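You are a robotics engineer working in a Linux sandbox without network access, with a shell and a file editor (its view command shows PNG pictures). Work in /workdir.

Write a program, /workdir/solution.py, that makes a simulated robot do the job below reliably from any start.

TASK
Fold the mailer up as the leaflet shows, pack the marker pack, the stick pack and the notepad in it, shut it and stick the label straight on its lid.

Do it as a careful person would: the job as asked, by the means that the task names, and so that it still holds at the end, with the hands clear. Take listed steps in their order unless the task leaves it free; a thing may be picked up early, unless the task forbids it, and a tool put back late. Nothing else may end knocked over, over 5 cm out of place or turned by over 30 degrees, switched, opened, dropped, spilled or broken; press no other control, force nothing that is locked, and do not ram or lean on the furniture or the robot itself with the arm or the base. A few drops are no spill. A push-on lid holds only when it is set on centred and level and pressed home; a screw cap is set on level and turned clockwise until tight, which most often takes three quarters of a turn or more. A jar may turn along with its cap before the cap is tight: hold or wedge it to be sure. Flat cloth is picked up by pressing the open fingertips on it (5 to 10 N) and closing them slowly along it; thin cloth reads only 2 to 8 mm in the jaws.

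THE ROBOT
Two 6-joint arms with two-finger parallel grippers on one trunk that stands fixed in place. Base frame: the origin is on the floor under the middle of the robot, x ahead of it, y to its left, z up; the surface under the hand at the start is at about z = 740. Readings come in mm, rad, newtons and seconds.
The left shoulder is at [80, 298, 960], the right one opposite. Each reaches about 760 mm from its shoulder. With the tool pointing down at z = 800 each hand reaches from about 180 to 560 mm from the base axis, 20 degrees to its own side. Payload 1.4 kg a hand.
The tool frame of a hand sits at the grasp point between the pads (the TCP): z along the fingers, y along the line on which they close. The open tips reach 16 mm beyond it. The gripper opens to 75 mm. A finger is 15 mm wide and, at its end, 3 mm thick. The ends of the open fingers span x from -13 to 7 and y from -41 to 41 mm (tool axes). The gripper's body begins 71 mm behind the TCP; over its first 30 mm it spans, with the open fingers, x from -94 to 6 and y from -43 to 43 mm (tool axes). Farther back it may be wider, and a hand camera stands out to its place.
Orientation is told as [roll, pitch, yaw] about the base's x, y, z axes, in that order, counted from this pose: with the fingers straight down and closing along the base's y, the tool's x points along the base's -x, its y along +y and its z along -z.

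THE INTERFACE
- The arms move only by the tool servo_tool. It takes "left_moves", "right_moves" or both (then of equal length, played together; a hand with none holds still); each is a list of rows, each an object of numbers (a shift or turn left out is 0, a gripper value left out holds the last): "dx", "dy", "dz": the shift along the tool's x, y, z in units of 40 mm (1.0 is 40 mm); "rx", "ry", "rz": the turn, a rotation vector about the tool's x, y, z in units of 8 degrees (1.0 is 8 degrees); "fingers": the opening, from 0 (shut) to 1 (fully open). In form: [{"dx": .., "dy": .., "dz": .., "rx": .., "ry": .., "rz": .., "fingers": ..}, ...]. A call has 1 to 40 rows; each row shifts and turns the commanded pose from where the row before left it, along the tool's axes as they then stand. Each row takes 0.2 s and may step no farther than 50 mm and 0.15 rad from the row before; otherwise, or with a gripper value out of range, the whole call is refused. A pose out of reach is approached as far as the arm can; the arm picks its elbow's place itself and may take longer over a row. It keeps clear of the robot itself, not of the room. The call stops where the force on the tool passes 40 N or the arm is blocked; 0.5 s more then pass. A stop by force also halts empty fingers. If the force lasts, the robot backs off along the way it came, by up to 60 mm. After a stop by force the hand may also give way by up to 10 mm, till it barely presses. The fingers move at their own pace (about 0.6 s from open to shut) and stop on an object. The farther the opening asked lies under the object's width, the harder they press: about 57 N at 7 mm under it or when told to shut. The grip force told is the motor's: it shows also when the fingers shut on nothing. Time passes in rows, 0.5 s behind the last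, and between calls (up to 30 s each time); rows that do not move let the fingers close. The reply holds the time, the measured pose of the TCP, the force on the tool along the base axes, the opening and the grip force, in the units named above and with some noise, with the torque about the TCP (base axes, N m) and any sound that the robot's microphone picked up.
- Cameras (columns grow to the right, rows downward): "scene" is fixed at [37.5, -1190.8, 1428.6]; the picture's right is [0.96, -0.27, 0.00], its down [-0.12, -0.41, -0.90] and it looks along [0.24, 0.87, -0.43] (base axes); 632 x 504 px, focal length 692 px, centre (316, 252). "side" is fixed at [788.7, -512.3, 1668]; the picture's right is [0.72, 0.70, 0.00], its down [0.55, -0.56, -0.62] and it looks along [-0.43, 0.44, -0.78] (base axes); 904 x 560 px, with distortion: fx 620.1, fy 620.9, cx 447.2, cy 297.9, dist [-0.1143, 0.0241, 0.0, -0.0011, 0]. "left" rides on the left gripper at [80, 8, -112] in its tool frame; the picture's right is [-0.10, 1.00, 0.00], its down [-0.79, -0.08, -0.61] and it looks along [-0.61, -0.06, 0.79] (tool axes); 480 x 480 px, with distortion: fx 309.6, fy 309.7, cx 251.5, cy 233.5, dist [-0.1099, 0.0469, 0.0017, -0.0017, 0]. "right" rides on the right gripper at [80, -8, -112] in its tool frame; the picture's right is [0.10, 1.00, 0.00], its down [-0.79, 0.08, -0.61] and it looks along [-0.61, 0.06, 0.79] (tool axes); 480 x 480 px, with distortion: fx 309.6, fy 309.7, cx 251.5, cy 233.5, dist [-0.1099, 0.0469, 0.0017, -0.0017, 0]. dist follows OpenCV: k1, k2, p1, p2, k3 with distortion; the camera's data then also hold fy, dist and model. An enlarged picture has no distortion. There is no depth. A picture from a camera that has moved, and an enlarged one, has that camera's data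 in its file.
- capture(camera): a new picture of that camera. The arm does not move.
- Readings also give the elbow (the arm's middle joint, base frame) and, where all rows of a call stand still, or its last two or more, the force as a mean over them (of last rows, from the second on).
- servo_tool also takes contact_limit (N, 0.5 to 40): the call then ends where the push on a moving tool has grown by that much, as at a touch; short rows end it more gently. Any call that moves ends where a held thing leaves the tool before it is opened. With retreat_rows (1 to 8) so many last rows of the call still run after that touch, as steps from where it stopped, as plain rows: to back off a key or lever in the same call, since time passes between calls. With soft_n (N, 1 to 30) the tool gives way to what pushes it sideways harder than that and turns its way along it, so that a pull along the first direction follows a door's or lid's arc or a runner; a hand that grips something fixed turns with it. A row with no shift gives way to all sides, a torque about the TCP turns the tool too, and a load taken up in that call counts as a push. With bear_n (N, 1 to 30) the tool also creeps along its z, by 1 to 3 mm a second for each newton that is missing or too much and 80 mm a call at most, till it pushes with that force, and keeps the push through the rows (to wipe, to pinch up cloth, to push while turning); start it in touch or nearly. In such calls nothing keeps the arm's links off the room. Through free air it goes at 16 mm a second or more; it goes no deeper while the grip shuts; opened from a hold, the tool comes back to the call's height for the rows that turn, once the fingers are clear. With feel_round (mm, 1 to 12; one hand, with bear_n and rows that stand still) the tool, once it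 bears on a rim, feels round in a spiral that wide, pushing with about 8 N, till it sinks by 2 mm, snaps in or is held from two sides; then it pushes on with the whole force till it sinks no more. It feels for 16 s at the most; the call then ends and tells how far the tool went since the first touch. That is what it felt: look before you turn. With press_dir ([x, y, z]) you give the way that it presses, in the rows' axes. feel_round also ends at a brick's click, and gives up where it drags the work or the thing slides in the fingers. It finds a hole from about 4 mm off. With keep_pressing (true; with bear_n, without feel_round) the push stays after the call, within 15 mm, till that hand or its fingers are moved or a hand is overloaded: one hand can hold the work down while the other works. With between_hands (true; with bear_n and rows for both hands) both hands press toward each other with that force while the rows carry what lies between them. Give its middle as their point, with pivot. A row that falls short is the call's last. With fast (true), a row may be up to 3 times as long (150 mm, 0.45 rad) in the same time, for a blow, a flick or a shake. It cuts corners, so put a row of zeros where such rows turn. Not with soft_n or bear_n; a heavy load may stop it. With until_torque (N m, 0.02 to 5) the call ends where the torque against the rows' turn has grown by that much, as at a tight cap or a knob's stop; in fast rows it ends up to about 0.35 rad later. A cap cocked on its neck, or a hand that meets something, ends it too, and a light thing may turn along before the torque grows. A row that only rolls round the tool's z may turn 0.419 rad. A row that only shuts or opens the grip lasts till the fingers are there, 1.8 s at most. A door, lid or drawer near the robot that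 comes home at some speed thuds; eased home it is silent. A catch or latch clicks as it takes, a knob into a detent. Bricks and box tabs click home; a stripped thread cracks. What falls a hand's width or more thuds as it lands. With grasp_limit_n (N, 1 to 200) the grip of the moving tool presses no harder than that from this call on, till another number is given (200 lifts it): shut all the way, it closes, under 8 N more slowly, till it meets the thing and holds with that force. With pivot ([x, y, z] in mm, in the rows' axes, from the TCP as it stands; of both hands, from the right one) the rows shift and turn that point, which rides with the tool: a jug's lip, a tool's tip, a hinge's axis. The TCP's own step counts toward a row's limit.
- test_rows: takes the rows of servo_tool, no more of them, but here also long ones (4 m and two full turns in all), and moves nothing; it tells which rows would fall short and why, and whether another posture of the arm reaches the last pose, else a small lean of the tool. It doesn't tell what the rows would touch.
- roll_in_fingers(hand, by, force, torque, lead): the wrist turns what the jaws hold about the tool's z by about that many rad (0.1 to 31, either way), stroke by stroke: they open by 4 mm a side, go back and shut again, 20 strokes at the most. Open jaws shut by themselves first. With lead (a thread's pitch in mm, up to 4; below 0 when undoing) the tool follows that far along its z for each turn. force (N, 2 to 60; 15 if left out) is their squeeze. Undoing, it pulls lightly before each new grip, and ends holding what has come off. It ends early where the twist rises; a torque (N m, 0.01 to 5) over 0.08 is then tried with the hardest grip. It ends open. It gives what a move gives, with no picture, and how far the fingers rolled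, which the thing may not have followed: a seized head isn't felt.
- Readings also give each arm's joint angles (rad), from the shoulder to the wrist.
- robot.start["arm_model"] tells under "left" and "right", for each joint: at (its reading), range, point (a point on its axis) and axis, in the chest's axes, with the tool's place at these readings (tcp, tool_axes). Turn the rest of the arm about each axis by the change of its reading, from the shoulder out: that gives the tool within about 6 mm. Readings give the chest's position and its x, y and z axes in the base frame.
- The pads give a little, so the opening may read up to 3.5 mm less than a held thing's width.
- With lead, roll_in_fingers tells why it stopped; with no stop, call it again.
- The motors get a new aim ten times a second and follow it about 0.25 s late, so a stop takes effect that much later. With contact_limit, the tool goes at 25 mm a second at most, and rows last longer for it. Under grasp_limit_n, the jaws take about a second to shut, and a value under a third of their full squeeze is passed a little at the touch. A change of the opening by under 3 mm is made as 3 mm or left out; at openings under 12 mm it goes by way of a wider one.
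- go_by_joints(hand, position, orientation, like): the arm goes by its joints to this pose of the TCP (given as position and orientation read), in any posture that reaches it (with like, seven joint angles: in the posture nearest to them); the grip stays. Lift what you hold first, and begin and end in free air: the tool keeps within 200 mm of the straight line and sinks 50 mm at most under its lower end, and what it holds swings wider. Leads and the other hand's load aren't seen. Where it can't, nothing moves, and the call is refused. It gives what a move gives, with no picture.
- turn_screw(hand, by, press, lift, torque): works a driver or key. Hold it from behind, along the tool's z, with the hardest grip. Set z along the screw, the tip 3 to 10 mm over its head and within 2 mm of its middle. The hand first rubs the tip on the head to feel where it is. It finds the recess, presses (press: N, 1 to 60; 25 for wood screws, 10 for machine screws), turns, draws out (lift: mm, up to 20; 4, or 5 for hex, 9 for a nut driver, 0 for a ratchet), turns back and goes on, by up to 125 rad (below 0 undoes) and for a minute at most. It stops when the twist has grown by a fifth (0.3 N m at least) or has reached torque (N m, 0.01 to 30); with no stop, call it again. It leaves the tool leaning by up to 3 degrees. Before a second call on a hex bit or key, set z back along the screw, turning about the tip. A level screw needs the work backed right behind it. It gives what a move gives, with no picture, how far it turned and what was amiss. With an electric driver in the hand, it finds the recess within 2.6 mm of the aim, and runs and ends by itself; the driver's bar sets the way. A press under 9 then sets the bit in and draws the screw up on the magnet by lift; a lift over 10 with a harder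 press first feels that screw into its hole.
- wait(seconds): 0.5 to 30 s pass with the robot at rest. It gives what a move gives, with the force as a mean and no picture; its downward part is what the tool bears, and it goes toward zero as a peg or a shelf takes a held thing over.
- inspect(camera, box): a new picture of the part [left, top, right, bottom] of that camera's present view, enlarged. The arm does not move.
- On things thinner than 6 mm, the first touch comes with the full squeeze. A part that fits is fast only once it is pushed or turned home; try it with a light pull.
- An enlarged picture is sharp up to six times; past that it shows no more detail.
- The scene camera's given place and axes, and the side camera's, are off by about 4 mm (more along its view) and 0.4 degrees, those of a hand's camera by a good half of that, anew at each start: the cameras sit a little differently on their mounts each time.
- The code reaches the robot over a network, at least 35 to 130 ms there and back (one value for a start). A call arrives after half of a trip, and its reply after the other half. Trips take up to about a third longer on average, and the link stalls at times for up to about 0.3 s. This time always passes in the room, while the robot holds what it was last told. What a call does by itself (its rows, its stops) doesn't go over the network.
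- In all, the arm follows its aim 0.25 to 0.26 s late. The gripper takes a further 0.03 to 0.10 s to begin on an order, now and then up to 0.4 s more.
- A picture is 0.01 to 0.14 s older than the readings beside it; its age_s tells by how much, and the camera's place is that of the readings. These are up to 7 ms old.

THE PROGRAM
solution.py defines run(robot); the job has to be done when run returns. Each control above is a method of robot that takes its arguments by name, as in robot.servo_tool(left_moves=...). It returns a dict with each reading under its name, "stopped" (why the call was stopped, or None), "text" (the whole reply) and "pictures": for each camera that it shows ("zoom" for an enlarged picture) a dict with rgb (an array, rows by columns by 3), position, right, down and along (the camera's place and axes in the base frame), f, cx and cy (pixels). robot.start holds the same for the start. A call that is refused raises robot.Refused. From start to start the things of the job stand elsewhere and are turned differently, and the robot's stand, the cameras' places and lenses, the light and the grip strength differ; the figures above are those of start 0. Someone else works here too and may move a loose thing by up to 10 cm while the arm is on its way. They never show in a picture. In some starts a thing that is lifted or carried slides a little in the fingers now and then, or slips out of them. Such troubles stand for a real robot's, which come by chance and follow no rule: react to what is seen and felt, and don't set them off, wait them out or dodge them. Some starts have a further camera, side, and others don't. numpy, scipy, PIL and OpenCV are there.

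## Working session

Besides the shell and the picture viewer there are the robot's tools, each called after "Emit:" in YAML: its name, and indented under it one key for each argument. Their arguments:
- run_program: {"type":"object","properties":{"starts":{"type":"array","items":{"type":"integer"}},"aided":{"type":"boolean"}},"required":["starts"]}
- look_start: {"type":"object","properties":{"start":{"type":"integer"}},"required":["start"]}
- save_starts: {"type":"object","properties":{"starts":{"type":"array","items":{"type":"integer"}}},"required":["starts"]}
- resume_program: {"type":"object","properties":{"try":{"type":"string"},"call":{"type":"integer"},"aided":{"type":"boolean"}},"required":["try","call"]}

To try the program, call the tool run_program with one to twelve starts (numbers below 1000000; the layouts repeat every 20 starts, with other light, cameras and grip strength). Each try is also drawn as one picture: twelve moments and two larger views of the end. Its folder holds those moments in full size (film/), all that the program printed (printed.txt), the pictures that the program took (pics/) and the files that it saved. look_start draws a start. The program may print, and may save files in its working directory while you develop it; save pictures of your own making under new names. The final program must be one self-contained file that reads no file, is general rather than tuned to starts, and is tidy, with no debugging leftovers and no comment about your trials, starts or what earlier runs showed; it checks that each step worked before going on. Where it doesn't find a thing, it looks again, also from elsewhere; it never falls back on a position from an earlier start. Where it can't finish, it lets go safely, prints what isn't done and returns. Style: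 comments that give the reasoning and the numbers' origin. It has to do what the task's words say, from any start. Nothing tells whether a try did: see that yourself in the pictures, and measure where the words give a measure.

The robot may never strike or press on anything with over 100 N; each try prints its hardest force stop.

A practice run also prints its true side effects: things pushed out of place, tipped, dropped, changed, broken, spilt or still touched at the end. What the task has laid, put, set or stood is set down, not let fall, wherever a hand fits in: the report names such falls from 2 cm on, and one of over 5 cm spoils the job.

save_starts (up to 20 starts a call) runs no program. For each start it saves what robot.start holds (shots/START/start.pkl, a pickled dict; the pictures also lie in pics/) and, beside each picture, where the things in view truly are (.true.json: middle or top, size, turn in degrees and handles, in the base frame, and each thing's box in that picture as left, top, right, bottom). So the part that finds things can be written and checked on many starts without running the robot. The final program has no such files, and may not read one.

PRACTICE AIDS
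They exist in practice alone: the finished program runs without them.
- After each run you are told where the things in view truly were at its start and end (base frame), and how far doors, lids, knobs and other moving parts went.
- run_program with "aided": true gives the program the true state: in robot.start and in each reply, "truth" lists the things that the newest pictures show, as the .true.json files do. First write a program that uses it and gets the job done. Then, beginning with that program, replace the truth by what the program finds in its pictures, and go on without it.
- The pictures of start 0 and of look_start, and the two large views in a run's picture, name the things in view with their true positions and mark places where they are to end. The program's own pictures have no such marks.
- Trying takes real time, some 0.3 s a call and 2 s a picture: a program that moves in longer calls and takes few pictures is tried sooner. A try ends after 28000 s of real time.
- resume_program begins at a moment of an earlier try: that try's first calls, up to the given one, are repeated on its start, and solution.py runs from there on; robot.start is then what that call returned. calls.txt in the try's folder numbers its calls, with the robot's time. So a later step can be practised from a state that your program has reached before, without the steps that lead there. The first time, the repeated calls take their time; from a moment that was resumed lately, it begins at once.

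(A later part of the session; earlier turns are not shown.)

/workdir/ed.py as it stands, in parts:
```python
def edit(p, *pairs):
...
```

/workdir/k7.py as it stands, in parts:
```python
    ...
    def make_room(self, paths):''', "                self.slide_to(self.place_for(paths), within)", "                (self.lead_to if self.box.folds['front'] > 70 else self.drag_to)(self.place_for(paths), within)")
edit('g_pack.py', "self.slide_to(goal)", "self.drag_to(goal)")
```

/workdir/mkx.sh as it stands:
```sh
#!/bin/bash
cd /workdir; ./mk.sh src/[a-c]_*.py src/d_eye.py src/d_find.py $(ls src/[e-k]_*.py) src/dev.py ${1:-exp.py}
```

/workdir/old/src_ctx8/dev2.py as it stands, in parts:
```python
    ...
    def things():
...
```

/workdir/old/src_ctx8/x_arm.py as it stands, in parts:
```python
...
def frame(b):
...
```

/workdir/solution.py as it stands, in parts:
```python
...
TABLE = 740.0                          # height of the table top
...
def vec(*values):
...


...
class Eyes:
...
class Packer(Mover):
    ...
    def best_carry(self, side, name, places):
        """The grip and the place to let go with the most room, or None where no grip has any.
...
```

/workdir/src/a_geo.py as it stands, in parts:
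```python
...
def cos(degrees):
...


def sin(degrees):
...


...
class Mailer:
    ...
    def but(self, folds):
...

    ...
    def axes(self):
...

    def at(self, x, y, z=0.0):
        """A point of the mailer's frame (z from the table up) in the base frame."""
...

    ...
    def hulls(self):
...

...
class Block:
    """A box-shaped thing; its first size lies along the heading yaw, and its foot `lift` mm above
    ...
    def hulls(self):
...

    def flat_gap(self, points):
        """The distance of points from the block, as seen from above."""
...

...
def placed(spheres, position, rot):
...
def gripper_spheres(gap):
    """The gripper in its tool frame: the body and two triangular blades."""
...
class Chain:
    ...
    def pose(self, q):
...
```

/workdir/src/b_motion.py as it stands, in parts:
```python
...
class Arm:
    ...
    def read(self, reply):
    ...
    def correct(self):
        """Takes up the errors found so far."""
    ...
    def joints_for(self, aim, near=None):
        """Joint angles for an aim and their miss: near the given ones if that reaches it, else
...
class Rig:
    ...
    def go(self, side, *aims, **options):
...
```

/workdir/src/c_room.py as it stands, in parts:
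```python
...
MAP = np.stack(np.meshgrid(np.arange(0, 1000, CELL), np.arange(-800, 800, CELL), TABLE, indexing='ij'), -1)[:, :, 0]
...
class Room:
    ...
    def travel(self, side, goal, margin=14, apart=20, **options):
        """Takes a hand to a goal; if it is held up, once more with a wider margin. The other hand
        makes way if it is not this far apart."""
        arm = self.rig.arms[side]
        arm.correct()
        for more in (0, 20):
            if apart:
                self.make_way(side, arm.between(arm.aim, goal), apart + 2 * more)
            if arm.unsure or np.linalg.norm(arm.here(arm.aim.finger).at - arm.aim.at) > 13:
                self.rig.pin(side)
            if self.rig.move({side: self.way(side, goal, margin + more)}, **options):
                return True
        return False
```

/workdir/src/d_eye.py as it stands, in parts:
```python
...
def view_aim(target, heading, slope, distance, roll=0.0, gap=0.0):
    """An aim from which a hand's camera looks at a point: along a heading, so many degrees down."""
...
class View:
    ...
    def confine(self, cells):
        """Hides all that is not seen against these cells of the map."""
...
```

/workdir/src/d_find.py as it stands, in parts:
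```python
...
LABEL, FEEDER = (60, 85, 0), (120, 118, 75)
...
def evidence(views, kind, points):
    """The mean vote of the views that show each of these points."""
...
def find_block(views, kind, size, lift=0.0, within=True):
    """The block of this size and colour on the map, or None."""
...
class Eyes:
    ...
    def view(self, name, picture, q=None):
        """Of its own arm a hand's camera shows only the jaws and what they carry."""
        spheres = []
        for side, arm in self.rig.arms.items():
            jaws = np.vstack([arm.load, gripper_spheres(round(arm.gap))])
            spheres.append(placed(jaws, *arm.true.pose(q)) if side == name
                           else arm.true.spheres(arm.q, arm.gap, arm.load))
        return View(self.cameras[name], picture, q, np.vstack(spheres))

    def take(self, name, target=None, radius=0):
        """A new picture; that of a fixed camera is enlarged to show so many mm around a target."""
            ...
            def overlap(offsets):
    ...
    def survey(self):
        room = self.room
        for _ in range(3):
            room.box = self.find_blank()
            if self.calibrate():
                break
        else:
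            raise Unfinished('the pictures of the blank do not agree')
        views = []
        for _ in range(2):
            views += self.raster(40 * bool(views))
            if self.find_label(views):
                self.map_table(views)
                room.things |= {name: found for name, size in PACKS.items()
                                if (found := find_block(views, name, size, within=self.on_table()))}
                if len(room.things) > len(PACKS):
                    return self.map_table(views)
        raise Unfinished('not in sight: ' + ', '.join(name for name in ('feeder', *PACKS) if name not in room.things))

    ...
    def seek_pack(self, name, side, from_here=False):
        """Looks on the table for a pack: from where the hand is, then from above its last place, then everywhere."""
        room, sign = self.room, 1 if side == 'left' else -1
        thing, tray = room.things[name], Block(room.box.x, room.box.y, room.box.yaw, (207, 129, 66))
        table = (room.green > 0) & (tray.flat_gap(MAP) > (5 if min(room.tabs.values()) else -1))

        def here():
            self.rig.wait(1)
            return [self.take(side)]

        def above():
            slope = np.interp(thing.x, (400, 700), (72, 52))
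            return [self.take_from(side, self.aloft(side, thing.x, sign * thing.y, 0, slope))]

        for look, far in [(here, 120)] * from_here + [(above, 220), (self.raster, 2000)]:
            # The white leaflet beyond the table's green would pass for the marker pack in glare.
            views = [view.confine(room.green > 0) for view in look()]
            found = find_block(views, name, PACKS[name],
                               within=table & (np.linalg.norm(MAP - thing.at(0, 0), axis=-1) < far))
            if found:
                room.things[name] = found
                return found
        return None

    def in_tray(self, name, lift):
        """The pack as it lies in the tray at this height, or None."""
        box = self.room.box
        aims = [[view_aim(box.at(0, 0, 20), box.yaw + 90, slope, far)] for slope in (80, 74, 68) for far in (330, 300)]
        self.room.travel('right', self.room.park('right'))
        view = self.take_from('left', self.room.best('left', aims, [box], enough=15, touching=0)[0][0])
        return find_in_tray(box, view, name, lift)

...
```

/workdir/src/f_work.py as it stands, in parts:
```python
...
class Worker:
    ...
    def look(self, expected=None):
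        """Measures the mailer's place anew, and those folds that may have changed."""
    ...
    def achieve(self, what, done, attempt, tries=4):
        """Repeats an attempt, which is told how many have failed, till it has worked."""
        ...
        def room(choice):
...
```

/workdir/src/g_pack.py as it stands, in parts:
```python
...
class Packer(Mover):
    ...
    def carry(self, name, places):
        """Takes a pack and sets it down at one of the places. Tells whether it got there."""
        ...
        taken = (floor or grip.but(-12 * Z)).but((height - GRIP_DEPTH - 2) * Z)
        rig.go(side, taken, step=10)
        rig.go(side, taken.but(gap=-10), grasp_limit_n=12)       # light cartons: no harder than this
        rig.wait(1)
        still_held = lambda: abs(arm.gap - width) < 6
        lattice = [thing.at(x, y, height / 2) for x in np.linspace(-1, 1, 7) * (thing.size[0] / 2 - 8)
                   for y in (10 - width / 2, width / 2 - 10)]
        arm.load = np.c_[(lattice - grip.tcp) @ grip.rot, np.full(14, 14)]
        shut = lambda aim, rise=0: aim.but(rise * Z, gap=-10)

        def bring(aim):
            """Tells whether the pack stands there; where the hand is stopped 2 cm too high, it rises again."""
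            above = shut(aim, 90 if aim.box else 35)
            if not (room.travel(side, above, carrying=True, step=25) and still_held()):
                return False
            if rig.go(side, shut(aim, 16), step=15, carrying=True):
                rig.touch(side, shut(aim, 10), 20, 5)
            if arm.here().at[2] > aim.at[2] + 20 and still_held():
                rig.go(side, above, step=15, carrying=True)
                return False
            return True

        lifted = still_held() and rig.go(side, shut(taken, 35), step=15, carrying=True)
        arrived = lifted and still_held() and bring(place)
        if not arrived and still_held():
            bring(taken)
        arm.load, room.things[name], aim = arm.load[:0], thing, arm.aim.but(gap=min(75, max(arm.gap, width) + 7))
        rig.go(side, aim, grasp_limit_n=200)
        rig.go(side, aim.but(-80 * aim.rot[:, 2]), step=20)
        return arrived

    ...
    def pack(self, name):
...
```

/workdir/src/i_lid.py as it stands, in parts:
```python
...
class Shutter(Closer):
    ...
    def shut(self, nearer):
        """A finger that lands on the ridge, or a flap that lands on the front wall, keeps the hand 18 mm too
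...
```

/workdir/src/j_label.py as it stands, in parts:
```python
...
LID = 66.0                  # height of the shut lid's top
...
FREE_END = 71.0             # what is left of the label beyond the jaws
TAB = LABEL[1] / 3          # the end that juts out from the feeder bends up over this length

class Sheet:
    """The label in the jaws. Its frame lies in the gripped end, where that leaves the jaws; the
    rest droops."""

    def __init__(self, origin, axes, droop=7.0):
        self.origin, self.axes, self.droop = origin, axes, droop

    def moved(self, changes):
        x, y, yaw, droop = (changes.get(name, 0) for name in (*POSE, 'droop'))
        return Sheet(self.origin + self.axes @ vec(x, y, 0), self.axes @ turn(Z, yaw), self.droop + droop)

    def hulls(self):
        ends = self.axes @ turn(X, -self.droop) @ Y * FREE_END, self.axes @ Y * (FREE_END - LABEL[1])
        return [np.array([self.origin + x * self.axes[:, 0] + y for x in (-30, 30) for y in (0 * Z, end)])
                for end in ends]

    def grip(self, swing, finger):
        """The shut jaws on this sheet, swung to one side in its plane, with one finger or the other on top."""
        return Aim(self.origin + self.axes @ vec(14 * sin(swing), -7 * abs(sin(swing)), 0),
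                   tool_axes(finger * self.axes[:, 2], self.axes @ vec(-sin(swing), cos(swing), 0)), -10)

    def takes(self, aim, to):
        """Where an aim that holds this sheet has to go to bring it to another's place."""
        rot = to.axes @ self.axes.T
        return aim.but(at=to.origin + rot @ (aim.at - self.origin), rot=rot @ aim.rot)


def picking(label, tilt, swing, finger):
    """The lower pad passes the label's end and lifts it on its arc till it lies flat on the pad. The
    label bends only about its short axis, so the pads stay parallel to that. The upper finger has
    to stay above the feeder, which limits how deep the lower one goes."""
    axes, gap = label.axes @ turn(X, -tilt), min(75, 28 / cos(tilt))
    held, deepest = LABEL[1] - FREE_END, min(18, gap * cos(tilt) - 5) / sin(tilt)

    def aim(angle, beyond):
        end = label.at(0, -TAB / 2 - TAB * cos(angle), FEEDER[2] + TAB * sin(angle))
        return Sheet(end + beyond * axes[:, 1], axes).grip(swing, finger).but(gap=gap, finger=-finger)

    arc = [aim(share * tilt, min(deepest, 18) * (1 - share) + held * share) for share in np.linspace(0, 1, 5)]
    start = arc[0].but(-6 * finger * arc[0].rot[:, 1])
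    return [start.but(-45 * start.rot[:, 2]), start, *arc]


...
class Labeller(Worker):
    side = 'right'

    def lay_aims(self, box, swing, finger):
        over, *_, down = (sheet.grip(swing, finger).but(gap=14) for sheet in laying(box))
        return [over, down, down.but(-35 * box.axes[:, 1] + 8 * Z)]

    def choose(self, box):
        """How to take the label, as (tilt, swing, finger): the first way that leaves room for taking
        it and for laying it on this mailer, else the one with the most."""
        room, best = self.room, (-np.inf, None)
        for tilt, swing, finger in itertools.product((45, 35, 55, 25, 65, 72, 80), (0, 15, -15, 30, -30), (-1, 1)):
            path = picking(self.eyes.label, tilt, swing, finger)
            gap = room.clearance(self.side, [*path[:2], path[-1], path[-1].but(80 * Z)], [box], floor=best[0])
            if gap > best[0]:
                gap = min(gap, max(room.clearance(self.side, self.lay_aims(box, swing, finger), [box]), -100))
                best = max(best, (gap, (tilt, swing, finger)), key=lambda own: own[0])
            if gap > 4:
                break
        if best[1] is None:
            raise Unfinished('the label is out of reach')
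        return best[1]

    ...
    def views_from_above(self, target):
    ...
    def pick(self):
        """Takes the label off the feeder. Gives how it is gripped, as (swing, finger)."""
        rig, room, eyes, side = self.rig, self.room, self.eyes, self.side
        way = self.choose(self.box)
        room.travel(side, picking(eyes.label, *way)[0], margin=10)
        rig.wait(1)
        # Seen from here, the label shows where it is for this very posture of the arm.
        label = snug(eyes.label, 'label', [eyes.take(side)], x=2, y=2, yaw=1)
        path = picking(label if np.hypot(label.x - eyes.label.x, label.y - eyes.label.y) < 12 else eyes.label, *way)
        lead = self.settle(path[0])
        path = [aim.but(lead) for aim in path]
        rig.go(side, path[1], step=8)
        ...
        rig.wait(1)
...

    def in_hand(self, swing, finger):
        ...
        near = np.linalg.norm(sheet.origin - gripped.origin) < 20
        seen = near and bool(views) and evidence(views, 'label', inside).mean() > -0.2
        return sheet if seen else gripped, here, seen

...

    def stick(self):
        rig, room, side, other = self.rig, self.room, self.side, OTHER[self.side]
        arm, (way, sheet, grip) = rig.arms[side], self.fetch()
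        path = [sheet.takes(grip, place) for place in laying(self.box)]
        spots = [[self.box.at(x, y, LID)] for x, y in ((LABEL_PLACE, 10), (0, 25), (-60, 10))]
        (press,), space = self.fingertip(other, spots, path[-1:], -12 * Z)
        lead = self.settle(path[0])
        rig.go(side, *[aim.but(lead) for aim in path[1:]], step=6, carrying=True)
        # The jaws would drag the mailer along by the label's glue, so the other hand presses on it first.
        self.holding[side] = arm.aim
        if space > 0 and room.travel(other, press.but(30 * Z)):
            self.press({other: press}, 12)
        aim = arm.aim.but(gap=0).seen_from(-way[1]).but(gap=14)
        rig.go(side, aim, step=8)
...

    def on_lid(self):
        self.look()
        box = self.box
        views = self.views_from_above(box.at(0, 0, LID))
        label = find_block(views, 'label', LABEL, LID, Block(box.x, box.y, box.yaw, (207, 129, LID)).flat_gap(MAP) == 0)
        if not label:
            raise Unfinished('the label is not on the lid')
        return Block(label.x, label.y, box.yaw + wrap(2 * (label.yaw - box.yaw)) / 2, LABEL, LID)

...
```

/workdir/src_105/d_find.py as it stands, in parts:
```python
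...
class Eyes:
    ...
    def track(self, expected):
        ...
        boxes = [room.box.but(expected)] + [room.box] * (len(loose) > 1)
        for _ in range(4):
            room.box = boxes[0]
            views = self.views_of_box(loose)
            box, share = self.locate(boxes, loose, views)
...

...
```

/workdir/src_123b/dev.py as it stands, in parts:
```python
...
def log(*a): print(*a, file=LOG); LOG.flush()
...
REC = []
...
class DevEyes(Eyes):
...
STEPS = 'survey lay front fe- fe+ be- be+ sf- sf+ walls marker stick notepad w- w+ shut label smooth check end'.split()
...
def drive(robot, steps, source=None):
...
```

```bash
cd /workdir && cp -r src src_124 && cat > e1.py <<'EOF'
exec(open('ed.py').read())
edit('c_room.py', '''        """Takes a hand to a goal; if it is held up, once more with a wider margin. The other hand
        makes way if it is not this far apart."""
        arm = self.rig.arms[side]
        arm.correct()
''', '''        """Takes a hand to a goal; if it is held up, once more with a wider margin. The other hand
        makes way if it is not this far apart. Short of a goal far out of reach, the hand could end anywhere."""
        arm = self.rig.arms[side]
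        arm.correct()
        if arm.joints_for(goal, arm.wanted)[1] > 20:
            return False
''')
edit('d_find.py', '''        """Of its own arm a hand's camera shows only the jaws and what they carry."""
        spheres = []
        for side, arm in self.rig.arms.items():
            jaws = np.vstack([arm.load, gripper_spheres(round(arm.gap))])
            spheres.append(placed(jaws, *arm.true.pose(q)) if side == name
                           else arm.true.spheres(arm.q, arm.gap, arm.load))
''', '''        """Of its own arm a hand's camera shows only the jaws."""
        spheres = [placed(gripper_spheres(round(arm.gap)), *arm.true.pose(q)) if side == name
                   else arm.true.spheres(arm.q, arm.gap, arm.load) for side, arm in self.rig.arms.items()]
''',
'''        table = (room.green > 0) & (tray.flat_gap(MAP) > (5 if min(room.tabs.values()) else -1))
''', '''        # The dark feeder, and the white leaflet beyond the table's green, would pass for the marker pack.
        green = (room.green > 0) & (room.things['feeder'].flat_gap(MAP) > 40)
        table = green & (tray.flat_gap(MAP) > (5 if min(room.tabs.values()) else -1))
''',
'''            # The white leaflet beyond the table's green would pass for the marker pack in glare.
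            views = [view.confine(room.green > 0) for view in look()]
''', '''            views = [view.confine(green) for view in look()]
''',
'''        aims = [[view_aim(box.at(0, 0, 20), box.yaw + 90, slope, far)] for slope in (80, 74, 68) for far in (330, 300)]
''', '''        aims = [[view_aim(box.at(0, 0, 20), box.yaw + 90, slope, far)] for slope in (74, 68, 65, 62, 56, 50)
                for far in (330, 300)]
''',
'''    def in_tray(self, name, lift):
''', '''    def off_centre(self, side, name, corners, along):
        """How far a pack in the jaws lies along its length from where it is thought to be. Its corners
        and that direction are given in the tool's frame."""
        view, here, shifts = self.take(side), self.rig.arms[side].here(), np.arange(-70, 71, 5)
        worth = [view.overlap(name, [here.tcp + (corners + shift * along) @ here.rot.T]) for shift in shifts]
        return shifts[np.argmax(worth)]

    def in_tray(self, name, lift):
''')
edit('g_pack.py', '''        shut = lambda aim, rise=0: aim.but(rise * Z, gap=-10)

        def bring(aim):
            """Tells whether the pack stands there; where the hand is stopped 2 cm too high, it rises again."""
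            above = shut(aim, 90 if aim.box else 35)
            if not (room.travel(side, above, carrying=True, step=25) and still_held()):
                return False
''', '''        shut = lambda aim, rise=0: aim.but(rise * Z, gap=-10)
        corners, along = (thing.hulls()[0] - grip.tcp) @ grip.rot, thing.axes[:, 0] @ grip.rot
        centred = lambda: abs(self.eyes.off_centre(side, name, corners, along)) < 18

        def bring(aim):
            """Tells whether the pack stands there; where the hand is stopped 2 cm too high, it rises again."""
            above = shut(aim, 90 if aim.box else 35)
            if not (room.travel(side, above, carrying=True, step=25) and still_held() and (not aim.box or centred())):
                return False
''',
'''        lifted = still_held() and rig.go(side, shut(taken, 35), step=15, carrying=True)
        arrived = lifted and still_held() and bring(place)
        if not arrived and still_held():
''', '''        gripped = still_held() and centred()
        arrived = gripped and rig.go(side, shut(taken, 35), step=15, carrying=True) and still_held() and bring(place)
        if gripped and not arrived and still_held():
''')
edit('j_label.py', '''    held, deepest = LABEL[1] - FREE_END, min(18, gap * cos(tilt) - 5) / sin(tilt)

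    def aim(angle, beyond):
        end = label.at(0, -TAB / 2 - TAB * cos(angle), FEEDER[2] + TAB * sin(angle))
        return Sheet(end + beyond * axes[:, 1], axes).grip(swing, finger).but(gap=gap, finger=-finger)

    arc = [aim(share * tilt, min(deepest, 18) * (1 - share) + held * share) for share in np.linspace(0, 1, 5)]
    start = arc[0].but(-6 * finger * arc[0].rot[:, 1])
    return [start.but(-45 * start.rot[:, 2]), start, *arc]
''', '''
    def aim(share):
        rise = TAB * sin(share * tilt)
        end = label.at(0, -TAB / 2 - TAB * cos(share * tilt), FEEDER[2] + rise)
        beyond = min(np.interp(share, (0, 1), (18, LABEL[1] - FREE_END)), (gap * cos(tilt) - 5 + rise) / sin(tilt))
        return Sheet(end + beyond * axes[:, 1], axes).grip(swing, finger).but(gap=gap, finger=-finger)

    arc = [aim(share) for share in np.linspace(0, 1, 5)]
    start = arc[0].but(-6 * finger * arc[0].rot[:, 1])
    return [start.but(-45 * start.rot[:, 2]), start, *arc]
''',
'''(45, 35, 55, 25, 65, 72, 80), (0, 15, -15, 30, -30), (-1, 1)):''', '''TILTS, (0, 15, -15, 30, -30), (-1, 1)):''',
'''

class Sheet:''', '''TILTS = (45, 35, 55, 25, 65, 72, 76, 80)        # of the jaws that take it; steep ones where the robot is near


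class Sheet:''',
'''    side = 'right'
''', '''    side, picks = 'right', 0
''',
'''        path = picking(label if np.hypot(label.x - eyes.label.x, label.y - eyes.label.y) < 12 else eyes.label, *way)
''', '''        label = label if np.hypot(label.x - eyes.label.x, label.y - eyes.label.y) < 12 else eyes.label
        # After a miss, the pad goes for a label that lies a little farther in or out.
        path = picking(Block(*label.at(0, (0, 4, -4, 7)[self.picks % 4])[:2], label.yaw, LABEL), *way)
        self.picks += 1
''',
'''        seen = near and bool(views) and evidence(views, 'label', inside).mean() > -0.2
''', '''        seen = near and bool(views) and evidence(views, 'label', inside).mean() > 0.2      # a held one gives 0.6
''',
'''        for _ in range(3):
            way, gone = self.pick(), False
''', '''        for _ in range(4):
            way, gone = self.pick(), False
''',
'''    def stick(self):
        rig, room''', '''    def lay(self):
        rig, room''',
'''    def on_lid(self):
        self.look()
        box = self.box
        views = self.views_from_above(box.at(0, 0, LID))
        label = find_block(views, 'label', LABEL, LID, Block(box.x, box.y, box.yaw, (207, 129, LID)).flat_gap(MAP) == 0)
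        if not label:
''', '''    def stick(self):
        self.achieve('lay the label on the lid', lambda: self.picks and self.seek_on_lid(), lambda _: self.lay(), 2)

    def seek_on_lid(self):
        self.look()
        box = self.box
        views = self.views_from_above(box.at(0, 0, LID))
        return find_block(views, 'label', LABEL, LID, Block(box.x, box.y, box.yaw, (207, 129, LID)).flat_gap(MAP) == 0)

    def on_lid(self):
        label, box = self.seek_on_lid(), self.box
        if not label:
''')
EOF
python3 e1.py; sed -n 1,16p src/j_label.py; cat ed.py; cat mkx.sh; sed -n 1,18p src/f_work.py; grep -n "def reach" -A8 src/f_work.py; sed -n 167,193p src/a_geo.py
```

```text
# ------------------------------------------------------------------ the label

LID = 66.0                  # height of the shut lid's top
LABEL_PLACE = 20.0          # the label's middle along the mailer's x, as the leaflet shows it
FREE_END = 71.0             # what is left of the label beyond the jaws
TAB = LABEL[1] / 3          # the end that juts out from the feeder bends up over this length
TILTS = (45, 35, 55, 25, 65, 72, 76, 80)        # of the jaws that take it; steep ones where the robot is near


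class Sheet:
    """The label in the jaws. Its frame lies in the gripped end, where that leaves the jaws; the
    rest droops."""

    def __init__(self, origin, axes, droop=7.0):
def edit(p, *pairs):
    p='/workdir/src/'+p; s=open(p).read()
    for a,b in zip(pairs[::2],pairs[1::2]):
        assert s.count(a)==1,(p,s.count(a),a)
        s=s.replace(a,b)
    open(p,'w').write(s)
def between(p,a,b,new):
    p='/workdir/src/'+p; s=open(p).read(); i=s.index(a); k=s.index(b,i) if b else len(s); open(p,'w').write(s[:i]+new+s[k:])
#!/bin/bash
cd /workdir; ./mk.sh src/[a-c]_*.py src/d_eye.py src/d_find.py $(ls src/[e-k]_*.py) src/dev.py ${1:-exp.py}


# ------------------------------------------------ what the hands do again and again

class Worker:
    def __init__(self, rig, room, eyes):
        self.rig, self.room, self.eyes = rig, room, eyes
        self.holding = room.holding

    @property
    def box(self):
        return self.room.box

    def look(self, expected=None):
        """Measures the mailer's place anew, and those folds that may have changed."""
        self.eyes.track(expected or {})

    def achieve(self, what, done, attempt, tries=4):
45:    def reach(self, side, aim, **options):
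46-        """Takes a hand to where its work begins, and the other one, if idle, out of the way."""
47-        if self.room.clearance(side, [aim], touching=0) < -12 and self.rig.arms[side].reaches([aim]):
48-            raise Unfinished(f'the {side} hand has no room')
49-        if not self.room.travel(side, aim, apart=120, **options):
50-            raise Unfinished(f'the {side} hand was held up')
51-
52-    def fingertip(self, side, tracks, work=(), push=-20 * Z, leans=(20, 38), later=()):
53-        """Aims for the shut fingers along one of these lists of points, the earlier the better, leaning
class Block:
    """A box-shaped thing; its first size lies along the heading yaw, and its foot `lift` mm above
    the table."""

    def __init__(self, x, y, yaw, size, lift=0.0):
        self.x, self.y, self.yaw, self.size, self.lift = x, y, yaw, vec(*size), lift

    axes, at, local = Mailer.axes, Mailer.at, Mailer.local

    def moved(self, changes):
        return Block(*(getattr(self, name) + changes.get(name, 0) for name in POSE), self.size, self.lift)

    @property
    def outline(self):
        return vec((1, -1), (1, 1), (-1, 1), (-1, -1)) * self.size[:2] / 2

    @property
    def rim(self):
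        """Points all round the block's foot."""
        return rim(tuple(map(tuple, self.outline)))[0] @ self.axes.T + self.at(0, 0)

    def hulls(self):
        return [np.array([self.at(*corner, self.lift + z) for corner in self.outline for z in (0, self.size[2])])]

    def flat_gap(self, points):
        """The distance of points from the block, as seen from above."""
        return np.linalg.norm(np.maximum(abs(self.local(points)[..., :2]) - self.size[:2] / 2, 0), axis=-1)
```

```bash
cd /workdir && cat exp.py; cat >> src/dev.py <<'EOF'
def _off_centre(s, side, name, corners, along):
    est = Eyes.off_centre(s, side, name, corners, along); v = REC[-1]; here = s.rig.arms[side].here(); t = s.rig.robot.things[name]
    true = (vec(*t['centre']) - here.tcp - here.rot @ corners.mean(0)) @ (here.rot @ along)
    up = here.at[2] > TABLE + 40
    v.tag = 'held'; v.held = dict(name=name, corners=corners, along=along, tcp=here.tcp, rot=here.rot, true=true, up=up, tilt=t['tilt'])
    log(f" #{s.rig.robot.n} HELD {name} {'up' if up else 'down'} true {true:.0f} tilt {t['tilt']} est {est}")
    return true if up or name not in SKEWED or SKEWED.pop(name) else 0
DevEyes.off_centre = _off_centre
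SKEWED, DONE, _over_pack = {}, set(), Packer.over_pack
def _skewed(s, side, name, places):
    plan = _over_pack(s, side, name, places)
    if globals().get('SKEW') and min(s.room.tabs.values()) and name not in DONE:
        DONE.add(name); rng = np.random.default_rng(int(abs(s.box.x * 1000)) + len(name)); thing = s.room.things[name]
        if rng.random() < SKEW:
            d = rng.choice((-1, 1)) * rng.uniform(21, thing.size[0] / 2 - 12)
            s.room.things[name] = Block(*thing.at(d, 0)[:2], thing.yaw, thing.size); new = s.best_carry(side, name, places)
            if new: SKEWED[name] = rng.random() < 0.4; log(f' SKEW {name} {d:.0f}'); return new
            s.room.things[name] = thing
    return plan
Packer.over_pack = _skewed
EOF
cat > exp.py <<'EOF'
SKEW = 0.5
def run(robot): drive(robot, STEPS)
EOF
./mkx.sh && python3 undef.py solution.py | grep undefined
```

```text
def run(robot):
    drive(robot, STEPS)
built
undefined __builtins__ in drive 2976
```

Emit:
run_program:
  starts: [169,181,182,189,190,191,192,193,194,196,198,199]
  aided: true

```text
start 169: the program ran to its end; ended at 1954 s after 1051 calls; force stops 0; side effects: none; picture: runs/125_start169/film.png
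truly, at the start (base frame, mm): mailer middle [457.0, -36.0, 741.0], turned 125.0 degrees; marker pack middle [607.0, 297.0, 750.0], turned 131.0 degrees; mailer inside top [454.0, -38.0, 743.0], turned 125.0 degrees; stick pack middle [335.0, 258.0, 750.0], turned -106.0 degrees; notepad middle [605.0, 156.0, 749.0], turned 139.0 degrees; label middle [457.0, -408.0, 815.0], turned -78.0 degrees; mailer lid middle [300.0, -146.0, 741.0], turned to 0.0 degrees (shut 90.0, open 0.0); mailer back wall middle [378.0, -91.0, 741.0], turned to -0.0 degrees (shut 90.0, open 0.0); mailer left lid wing middle [366.0, -242.0, 741.0], turned to 0.0 degrees (shut 90.0, open 0.0); mailer left back ear middle [453.0, -196.0, 741.0], turned to 0.0 degrees (shut 90.0, open 0.0); mailer right inner wall middle [339.0, 134.0, 741.0], turned to 0.0 degrees (shut 90.0, open 0.0); mailer tuck flap middle [225.0, -198.0, 741.0], turned to -0.0 degrees (shut 90.0, open 0.0); mailer right wall top middle [359.0, 105.0, 741.0], turned to 0.0 degrees (shut 90.0, open 0.0); mailer right lid wing middle [233.0, -51.0, 741.0], turned to 0.0 degrees (shut 90.0, open 0.0); mailer right outer wall middle [379.0, 75.0, 741.0], turned to 0.0 degrees (shut 90.0, open 0.0); mailer left outer wall middle [535.0, -148.0, 741.0], turned to 0.0 degrees (shut 90.0, open 0.0)
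truly, at the end (base frame, mm): mailer middle [443.0, -9.0, 741.0], turned -74.0 degrees; marker pack middle [474.0, -3.0, 753.0], turned 106.0 degrees; mailer inside top [447.0, -8.0, 743.0], turned -74.0 degrees; stick pack middle [424.0, -16.0, 753.0], turned 103.0 degrees; notepad middle [446.0, -11.0, 773.0], turned -74.0 degrees; label middle [446.0, -27.0, 806.0], turned -75.0 degrees; label feeder middle [497.0, -399.0, 777.0], turned -78.0 degrees; mailer left wall top middle [415.0, 87.0, 806.0], turned to 92.8 degrees (shut 90.0, open 0.0); mailer right front ear middle [437.0, -115.0, 773.0], turned to 89.6 degrees (shut 90.0, open 0.0); mailer right wall top middle [471.0, -105.0, 807.0], turned to 87.4 degrees (shut 90.0, open 0.0); mailer left front ear middle [380.0, 77.0, 773.0], turned to 89.6 degrees (shut 90.0, open 0.0); mailer left outer wall middle [414.0, 91.0, 774.0], turned to 89.6 degrees (shut 90.0, open 0.0); mailer left inner wall middle [416.0, 84.0, 774.0], turned to 86.5 degrees (shut 90.0, open 0.0); mailer left lid wing middle [418.0, 77.0, 780.0], turned to 97.0 degrees (shut 90.0, open 0.0); mailer right outer wall middle [472.0, -108.0, 774.0], turned to 89.6 degrees (shut 90.0, open 0.0); mailer left back ear middle [448.0, 97.0, 772.0], turned to 89.6 degrees (shut 90.0, open 0.0)
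truly, parts that move: mailer lid turns from 90 (shut) to 0 (open) degrees: 0 at the start, -25.7 to 91.5 on the way, 91.1 at the end; mailer back wall turns from 90 (shut) to 0 (open) degrees: -0 at the start, -0 to 91.2 on the way, 91.1 at the end; mailer left lid wing turns from 90 (shut) to 0 (open) degrees: 0 at the start, 0 to 163.5 on the way, 97 at the end; mailer left back ear turns from 90 (shut) to 0 (open) degrees: 0 at the start, 0 to 161.1 on the way, 89.6 at the end; mailer right inner wall turns from 90 (shut) to 0 (open) degrees: 0 at the start, 0 to 128.6 on the way, 92 at the end; mailer tuck flap turns from 90 (shut) to 0 (open) degrees: -0 at the start, -0 to 115.4 on the way, 88.5 at the end; mailer right wall top turns from 90 (shut) to 0 (open) degrees: 0 at the start, 0 to 88.8 on the way, 87.4 at the end; mailer right lid wing turns from 90 (shut) to 0 (open) degrees: 0 at the start, -0.1 to 158.9 on the way, 94.4 at the end

start 181: the program ran to its end; ended at 1934 s after 1055 calls; force stops 0; side effects: none; picture: runs/125_start181/film.png
truly, at the start (base frame, mm): mailer middle [437.0, -111.0, 741.0], turned 2.0 degrees; marker pack middle [487.0, 335.0, 750.0], turned 25.0 degrees; mailer inside top [437.0, -107.0, 743.0], turned 2.0 degrees; stick pack middle [247.0, 209.0, 750.0], turned 148.0 degrees; notepad middle [266.0, 430.0, 749.0], turned -51.0 degrees; label middle [257.0, -389.0, 815.0], turned -79.0 degrees; mailer left outer wall middle [301.0, -116.0, 741.0], turned to 0.0 degrees (shut 90.0, open 0.0); mailer left wall top middle [265.0, -118.0, 741.0], turned to 0.0 degrees (shut 90.0, open 0.0); mailer left back ear middle [305.0, -21.0, 741.0], turned to 0.0 degrees (shut 90.0, open 0.0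); mailer left inner wall middle [230.0, -119.0, 741.0], turned to 0.0 degrees (shut 90.0, open 0.0); mailer left front ear middle [312.0, -211.0, 741.0], turned to -0.0 degrees (shut 90.0, open 0.0); mailer left lid wing middle [314.0, 77.0, 741.0], turned to 0.0 degrees (shut 90.0, open 0.0); mailer back wall middle [434.0, -15.0, 741.0], turned to -0.0 degrees (shut 90.0, open 0.0); mailer front wall middle [441.0, -208.0, 741.0], turned to 0.0 degrees (shut 90.0, open 0.0); mailer tuck flap middle [427.0, 171.0, 741.0], turned to -0.0 degrees (shut 90.0, open 0.0); mailer lid middle [430.0, 80.0, 741.0], turned to 0.0 degrees (shut 90.0, open 0.0)
truly, at the end (base frame, mm): mailer middle [444.0, 9.0, 741.0], turned -73.0 degrees; marker pack middle [474.0, 18.0, 753.0], turned -73.0 degrees; mailer inside top [448.0, 10.0, 743.0], turned -73.0 degrees; stick pack middle [424.0, 0.0, 753.0], turned 107.0 degrees; notepad middle [440.0, 12.0, 773.0], turned 108.0 degrees; label middle [449.0, -13.0, 806.0], turned -71.0 degrees; label feeder middle [296.0, -382.0, 777.0], turned -79.0 degrees; mailer left wall top middle [414.0, 104.0, 806.0], turned to 93.0 degrees (shut 90.0, open 0.0); mailer left front ear middle [380.0, 93.0, 773.0], turned to 89.6 degrees (shut 90.0, open 0.0); mailer left outer wall middle [413.0, 107.0, 774.0], turned to 89.6 degrees (shut 90.0, open 0.0); mailer left inner wall middle [415.0, 101.0, 774.0], turned to 86.4 degrees (shut 90.0, open 0.0); mailer left lid wing middle [417.0, 95.0, 780.0], turned to 94.9 degrees (shut 90.0, open 0.0); mailer left back ear middle [447.0, 115.0, 772.0], turned to 89.6 degrees (shut 90.0, open 0.0); mailer right front ear middle [440.0, -98.0, 773.0], turned to 89.6 degrees (shut 90.0, open 0.0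); mailer right wall top middle [474.0, -87.0, 806.0], turned to 93.1 degrees (shut 90.0, open 0.0); mailer right outer wall middle [475.0, -90.0, 774.0], turned to 89.6 degrees (shut 90.0, open 0.0)
truly, parts that move: mailer left outer wall turns from 90 (shut) to 0 (open) degrees: 0 at the start, 0 to 90.5 on the way, 89.6 at the end; mailer left wall top turns from 90 (shut) to 0 (open) degrees: 0 at the start, 0 to 94 on the way, 93 at the end; mailer left back ear turns from 90 (shut) to 0 (open) degrees: 0 at the start, 0 to 160 on the way, 89.6 at the end; mailer left inner wall turns from 90 (shut) to 0 (open) degrees: 0 at the start, 0 to 130.6 on the way, 86.4 at the end; mailer left front ear turns from 90 (shut) to 0 (open) degrees: -0 at the start, -34.3 to 156.5 on the way, 89.6 at the end; mailer left lid wing turns from 90 (shut) to 0 (open) degrees: 0 at the start, 0 to 161.9 on the way, 94.9 at the end; mailer back wall turns from 90 (shut) to 0 (open) degrees: -0 at the start, -0 to 91.1 on the way, 91 at the end; mailer front wall turns from 90 (shut) to 0 (open) degrees: 0 at the start, 0 to 148.5 on the way, 89.4 at the end

start 182: the program ran to its end; ended at 1894 s after 961 calls; force stops 1, the hardest at 40 N; side effects: none; picture: runs/125_start182/film.png
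truly, at the start (base frame, mm): mailer middle [383.0, 50.0, 741.0], turned -91.0 degrees; marker pack middle [549.0, 373.0, 750.0], turned 176.0 degrees; mailer inside top [387.0, 50.0, 743.0], turned -91.0 degrees; stick pack middle [503.0, 534.0, 750.0], turned -147.0 degrees; notepad middle [352.0, 505.0, 749.0], turned 48.0 degrees; label middle [478.0, -359.0, 815.0], turned -59.0 degrees; label feeder middle [513.0, -338.0, 777.0], turned -59.0 degrees; mailer right inner wall middle [380.0, -158.0, 741.0], turned to 0.0 degrees (shut 90.0, open 0.0); mailer right wall top middle [380.0, -122.0, 741.0], turned to 0.0 degrees (shut 90.0, open 0.0); mailer right outer wall middle [381.0, -86.0, 741.0], turned to 0.0 degrees (shut 90.0, open 0.0); mailer right front ear middle [286.0, -78.0, 741.0], turned to -0.0 degrees (shut 90.0, open 0.0); mailer right back ear middle [476.0, -81.0, 741.0], turned to 0.0 degrees (shut 90.0, open 0.0); mailer left inner wall middle [386.0, 257.0, 741.0], turned to 0.0 degrees (shut 90.0, open 0.0)
truly, at the end (base frame, mm): mailer middle [455.0, -25.0, 741.0], turned -81.0 degrees; marker pack middle [487.0, -25.0, 753.0], turned 98.0 degrees; mailer inside top [459.0, -24.0, 743.0], turned -81.0 degrees; stick pack middle [434.0, -28.0, 753.0], turned 101.0 degrees; notepad middle [453.0, -27.0, 773.0], turned -81.0 degrees; label middle [459.0, -42.0, 806.0], turned -83.0 degrees; label feeder middle [513.0, -338.0, 777.0], turned -59.0 degrees; mailer right front ear middle [436.0, -130.0, 773.0], turned to 89.6 degrees (shut 90.0, open 0.0); mailer right wall top middle [471.0, -124.0, 807.0], turned to 90.2 degrees (shut 90.0, open 0.0); mailer right outer wall middle [472.0, -127.0, 774.0], turned to 89.6 degrees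 (shut 90.0, open 0.0); mailer right inner wall middle [471.0, -120.0, 774.0], turned to 89.2 degrees (shut 90.0, open 0.0); mailer right lid wing middle [470.0, -114.0, 780.0], turned to 95.1 degrees (shut 90.0, open 0.0); mailer left wall top middle [438.0, 74.0, 807.0], turned to 86.8 degrees (shut 90.0, open 0.0); mailer left front ear middle [403.0, 68.0, 773.0], turned to 89.6 degrees (shut 90.0, open 0.0); mailer left outer wall middle [438.0, 77.0, 774.0], turned to 89.6 degrees (shut 90.0, open 0.0); mailer left inner wall middle [439.0, 70.0, 775.0], turned to 92.6 degrees (shut 90.0, open 0.0)
truly, parts that move: mailer right inner wall turns from 90 (shut) to 0 (open) degrees: 0 at the start, -0.1 to 127.7 on the way, 89.2 at the end; mailer right wall top turns from 90 (shut) to 0 (open) degrees: 0 at the start, -0.5 to 91.2 on the way, 90.2 at the end; mailer right outer wall turns from 90 (shut) to 0 (open) degrees: 0 at the start, 0 to 90.5 on the way, 89.6 at the end; mailer right front ear turns from 90 (shut) to 0 (open) degrees: -0 at the start, -48.5 to 156.3 on the way, 89.6 at the end; mailer right back ear turns from 90 (shut) to 0 (open) degrees: 0 at the start, 0 to 160 on the way, 89.6 at the end; mailer left inner wall turns from 90 (shut) to 0 (open) degrees: 0 at the start, 0 to 128.4 on the way, 92.6 at the end; mailer left front ear turns from 90 (shut) to 0 (open) degrees: -0 at the start, -48.5 to 157.1 on the way, 89.6 at the end; mailer front wall turns from 90 (shut) to 0 (open) degrees: 0 at the start, 0 to 152.1 on the way, 89.4 at the end

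start 189: the program ran to its end; ended at 2001 s after 1113 calls; force stops 0; side effects: none; picture: runs/125_start189/film.png
truly, at the start (base frame, mm): mailer middle [457.0, -36.0, 741.0], turned 125.0 degrees; marker pack middle [607.0, 297.0, 750.0], turned 131.0 degrees; mailer inside top [454.0, -38.0, 743.0], turned 125.0 degrees; stick pack middle [335.0, 258.0, 750.0], turned -106.0 degrees; notepad middle [605.0, 156.0, 749.0], turned 139.0 degrees; label middle [457.0, -408.0, 815.0], turned -78.0 degrees; mailer lid middle [300.0, -146.0, 741.0], turned to 0.0 degrees (shut 90.0, open 0.0); mailer back wall middle [378.0, -91.0, 741.0], turned to -0.0 degrees (shut 90.0, open 0.0); mailer right lid wing middle [233.0, -51.0, 741.0], turned to 0.0 degrees (shut 90.0, open 0.0); mailer tuck flap middle [225.0, -198.0, 741.0], turned to -0.0 degrees (shut 90.0, open 0.0); mailer right back ear middle [305.0, 15.0, 741.0], turned to 0.0 degrees (shut 90.0, open 0.0); mailer right inner wall middle [339.0, 134.0, 741.0], turned to 0.0 degrees (shut 90.0, open 0.0); mailer left lid wing middle [366.0, -242.0, 741.0], turned to 0.0 degrees (shut 90.0, open 0.0); mailer right wall top middle [359.0, 105.0, 741.0], turned to 0.0 degrees (shut 90.0, open 0.0); mailer left back ear middle [453.0, -196.0, 741.0], turned to 0.0 degrees (shut 90.0, open 0.0); mailer right outer wall middle [379.0, 75.0, 741.0], turned to 0.0 degrees (shut 90.0, open 0.0)
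truly, at the end (base frame, mm): mailer middle [396.0, 10.0, 741.0], turned -78.0 degrees; marker pack middle [438.0, 15.0, 753.0], turned 102.0 degrees; mailer inside top [400.0, 11.0, 743.0], turned -78.0 degrees; stick pack middle [384.0, 4.0, 753.0], turned 102.0 degrees; notepad middle [402.0, 9.0, 773.0], turned 102.0 degrees; label middle [404.0, -13.0, 806.0], turned -77.0 degrees; mailer left wall top middle [376.0, 108.0, 807.0], turned to 87.0 degrees (shut 90.0, open 0.0); label feeder middle [496.0, -399.0, 777.0], turned -76.0 degrees; mailer left outer wall middle [375.0, 112.0, 774.0], turned to 89.6 degrees (shut 90.0, open 0.0); mailer left front ear middle [341.0, 101.0, 773.0], turned to 89.6 degrees (shut 90.0, open 0.0); mailer left inner wall middle [376.0, 105.0, 775.0], turned to 92.3 degrees (shut 90.0, open 0.0); mailer left lid wing middle [378.0, 98.0, 780.0], turned to 95.3 degrees (shut 90.0, open 0.0); mailer left back ear middle [410.0, 115.0, 772.0], turned to 89.6 degrees (shut 90.0, open 0.0); mailer right front ear middle [382.0, -95.0, 773.0], turned to 89.6 degrees (shut 90.0, open 0.0); mailer right wall top middle [417.0, -88.0, 806.0], turned to 92.5 degrees (shut 90.0, open 0.0); mailer right outer wall middle [417.0, -91.0, 774.0], turned to 89.6 degrees (shut 90.0, open 0.0)
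truly, parts that move: mailer lid turns from 90 (shut) to 0 (open) degrees: 0 at the start, -23.7 to 91.5 on the way, 91.2 at the end; mailer back wall turns from 90 (shut) to 0 (open) degrees: -0 at the start, -0 to 91 on the way, 91 at the end; mailer right lid wing turns from 90 (shut) to 0 (open) degrees: 0 at the start, 0 to 159.1 on the way, 94.1 at the end; mailer tuck flap turns from 90 (shut) to 0 (open) degrees: -0 at the start, -0 to 120.6 on the way, 88.5 at the end; mailer right back ear turns from 90 (shut) to 0 (open) degrees: 0 at the start, 0 to 158.5 on the way, 89.6 at the end; mailer right inner wall turns from 90 (shut) to 0 (open) degrees: 0 at the start, 0 to 124.5 on the way, 86.8 at the end; mailer left lid wing turns from 90 (shut) to 0 (open) degrees: 0 at the start, -0.4 to 160.5 on the way, 95.3 at the end; mailer right wall top turns from 90 (shut) to 0 (open) degrees: 0 at the start, -0.1 to 94 on the way, 92.5 at the end

start 190: the program ran to its end; ended at 2088 s after 1063 calls; force stops 0; side effects: none; picture: runs/125_start190/film.png
truly, at the start (base frame, mm): mailer middle [316.0, 62.0, 741.0], turned -89.0 degrees; marker pack middle [381.0, 367.0, 750.0], turned 177.0 degrees; mailer inside top [320.0, 62.0, 743.0], turned -89.0 degrees; stick pack middle [303.0, 461.0, 750.0], turned 122.0 degrees; notepad middle [573.0, 277.0, 749.0], turned -10.0 degrees; label middle [529.0, -198.0, 815.0], turned -88.0 degrees; mailer right front ear middle [224.0, -69.0, 741.0], turned to -0.0 degrees (shut 90.0, open 0.0); mailer right outer wall middle [319.0, -74.0, 741.0], turned to 0.0 degrees (shut 90.0, open 0.0); mailer front wall middle [220.0, 59.0, 741.0], turned to 0.0 degrees (shut 90.0, open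 0.0); mailer right wall top middle [320.0, -110.0, 741.0], turned to 0.0 degrees (shut 90.0, open 0.0); mailer left inner wall middle [311.0, 269.0, 741.0], turned to 0.0 degrees (shut 90.0, open 0.0); mailer right inner wall middle [321.0, -145.0, 741.0], turned to 0.0 degrees (shut 90.0, open 0.0); mailer left wall top middle [312.0, 234.0, 741.0], turned to 0.0 degrees (shut 90.0, open 0.0); mailer right back ear middle [414.0, -65.0, 741.0], turned to 0.0 degrees (shut 90.0, open 0.0); mailer back wall middle [413.0, 64.0, 741.0], turned to -0.0 degrees (shut 90.0, open 0.0); mailer left outer wall middle [313.0, 198.0, 741.0], turned to 0.0 degrees (shut 90.0, open 0.0)
truly, at the end (base frame, mm): mailer middle [433.0, 21.0, 741.0], turned -73.0 degrees; marker pack middle [465.0, 28.0, 753.0], turned 107.0 degrees; mailer inside top [437.0, 22.0, 743.0], turned -73.0 degrees; stick pack middle [412.0, 19.0, 753.0], turned 108.0 degrees; notepad middle [434.0, 23.0, 773.0], turned -73.0 degrees; label middle [437.0, 2.0, 806.0], turned -72.0 degrees; mailer left wall top middle [403.0, 116.0, 807.0], turned to 87.7 degrees (shut 90.0, open 0.0); mailer left front ear middle [369.0, 106.0, 773.0], turned to 89.6 degrees (shut 90.0, open 0.0); mailer left outer wall middle [402.0, 120.0, 774.0], turned to 89.6 degrees (shut 90.0, open 0.0); mailer left inner wall middle [404.0, 113.0, 775.0], turned to 91.7 degrees (shut 90.0, open 0.0); mailer left lid wing middle [407.0, 107.0, 780.0], turned to 94.6 degrees (shut 90.0, open 0.0); mailer left back ear middle [436.0, 127.0, 772.0], turned to 89.6 degrees (shut 90.0, open 0.0); mailer right front ear middle [429.0, -85.0, 773.0], turned to 89.6 degrees (shut 90.0, open 0.0); mailer right wall top middle [463.0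, -75.0, 806.0], turned to 92.3 degrees (shut 90.0, open 0.0); mailer right outer wall middle [464.0, -78.0, 774.0], turned to 89.6 degrees (shut 90.0, open 0.0); mailer right inner wall middle [462.0, -71.0, 774.0], turned to 87.1 degrees (shut 90.0, open 0.0)
truly, parts that move: mailer right front ear turns from 90 (shut) to 0 (open) degrees: -0 at the start, -35 to 158.5 on the way, 89.6 at the end; mailer right outer wall turns from 90 (shut) to 0 (open) degrees: 0 at the start, 0 to 90.5 on the way, 89.6 at the end; mailer front wall turns from 90 (shut) to 0 (open) degrees: 0 at the start, 0 to 148.7 on the way, 89.4 at the end; mailer right wall top turns from 90 (shut) to 0 (open) degrees: 0 at the start, -0.1 to 93.1 on the way, 92.3 at the end; mailer left inner wall turns from 90 (shut) to 0 (open) degrees: 0 at the start, 0 to 129 on the way, 91.7 at the end; mailer right inner wall turns from 90 (shut) to 0 (open) degrees: 0 at the start, 0 to 131.6 on the way, 87.1 at the end; mailer left wall top turns from 90 (shut) to 0 (open) degrees: 0 at the start, 0 to 89.3 on the way, 87.7 at the end; mailer right back ear turns from 90 (shut) to 0 (open) degrees: 0 at the start, 0 to 157.1 on the way, 89.6 at the end

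start 191: the program ran to its end; ended at 2100 s after 1048 calls; force stops 1, the hardest at 40 N; side effects: none; picture: runs/125_start191/film.png
truly, at the start (base frame, mm): mailer middle [345.0, 61.0, 741.0], turned -98.0 degrees; marker pack middle [533.0, 319.0, 750.0], turned -98.0 degrees; mailer inside top [349.0, 60.0, 743.0], turned -98.0 degrees; stick pack middle [509.0, 485.0, 750.0], turned -46.0 degrees; notepad middle [327.0, 407.0, 749.0], turned -45.0 degrees; label middle [284.0, -310.0, 815.0], turned -97.0 degrees; mailer right front ear middle [234.0, -54.0, 741.0], turned to -0.0 degrees (shut 90.0, open 0.0); mailer front wall middle [250.0, 73.0, 741.0], turned to 0.0 degrees (shut 90.0, open 0.0); mailer right outer wall middle [327.0, -74.0, 741.0], turned to 0.0 degrees (shut 90.0, open 0.0); mailer right wall top middle [323.0, -110.0, 741.0], turned to 0.0 degrees (shut 90.0, open 0.0); mailer right inner wall middle [318.0, -145.0, 741.0], turned to 0.0 degrees (shut 90.0, open 0.0); mailer left inner wall middle [373.0, 266.0, 741.0], turned to 0.0 degrees (shut 90.0, open 0.0); mailer right back ear middle [423.0, -80.0, 741.0], turned to 0.0 degrees (shut 90.0, open 0.0); mailer left wall top middle [368.0, 231.0, 741.0], turned to 0.0 degrees (shut 90.0, open 0.0); mailer back wall middle [441.0, 48.0, 741.0], turned to -0.0 degrees (shut 90.0, open 0.0); mailer left front ear middle [268.0, 201.0, 741.0], turned to -0.0 degrees (shut 90.0, open 0.0)
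truly, at the end (base frame, mm): mailer middle [446.0, 22.0, 741.0], turned -72.0 degrees; marker pack middle [475.0, 36.0, 753.0], turned -70.0 degrees; mailer inside top [450.0, 24.0, 743.0], turned -72.0 degrees; stick pack middle [426.0, 19.0, 753.0], turned 107.0 degrees; notepad middle [442.0, 24.0, 773.0], turned 106.0 degrees; label middle [451.0, 6.0, 806.0], turned -71.0 degrees; label feeder middle [324.0, -315.0, 777.0], turned -97.0 degrees; mailer left wall top middle [415.0, 118.0, 806.0], turned to 93.0 degrees (shut 90.0, open 0.0); mailer left front ear middle [381.0, 106.0, 773.0], turned to 89.6 degrees (shut 90.0, open 0.0); mailer left outer wall middle [414.0, 121.0, 774.0], turned to 89.6 degrees (shut 90.0, open 0.0); mailer left inner wall middle [416.0, 114.0, 774.0], turned to 86.3 degrees (shut 90.0, open 0.0); mailer left lid wing middle [418.0, 109.0, 780.0], turned to 93.6 degrees (shut 90.0, open 0.0); mailer left back ear middle [448.0, 128.0, 772.0], turned to 89.6 degrees (shut 90.0, open 0.0); mailer right front ear middle [443.0, -84.0, 773.0], turned to 89.6 degrees (shut 90.0, open 0.0); mailer right wall top middle [477.0, -73.0, 806.0], turned to 92.5 degrees (shut 90.0, open 0.0); mailer right outer wall middle [478.0, -76.0, 774.0], turned to 89.6 degrees (shut 90.0, open 0.0)
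truly, parts that move: mailer right front ear turns from 90 (shut) to 0 (open) degrees: -0 at the start, -24.4 to 156.7 on the way, 89.6 at the end; mailer front wall turns from 90 (shut) to 0 (open) degrees: 0 at the start, 0 to 152 on the way, 89.4 at the end; mailer right outer wall turns from 90 (shut) to 0 (open) degrees: 0 at the start, 0 to 90.5 on the way, 89.6 at the end; mailer right wall top turns from 90 (shut) to 0 (open) degrees: 0 at the start, -0.1 to 93.4 on the way, 92.5 at the end; mailer right inner wall turns from 90 (shut) to 0 (open) degrees: 0 at the start, 0 to 126.7 on the way, 86.9 at the end; mailer left inner wall turns from 90 (shut) to 0 (open) degrees: 0 at the start, 0 to 127.1 on the way, 86.3 at the end; mailer right back ear turns from 90 (shut) to 0 (open) degrees: 0 at the start, 0 to 159.5 on the way, 89.6 at the end; mailer left wall top turns from 90 (shut) to 0 (open) degrees: 0 at the start, 0 to 94 on the way, 93 at the end

start 192: the program ran to its end; ended at 2216 s after 1128 calls; force stops 0; side effects: none; picture: runs/125_start192/film.png
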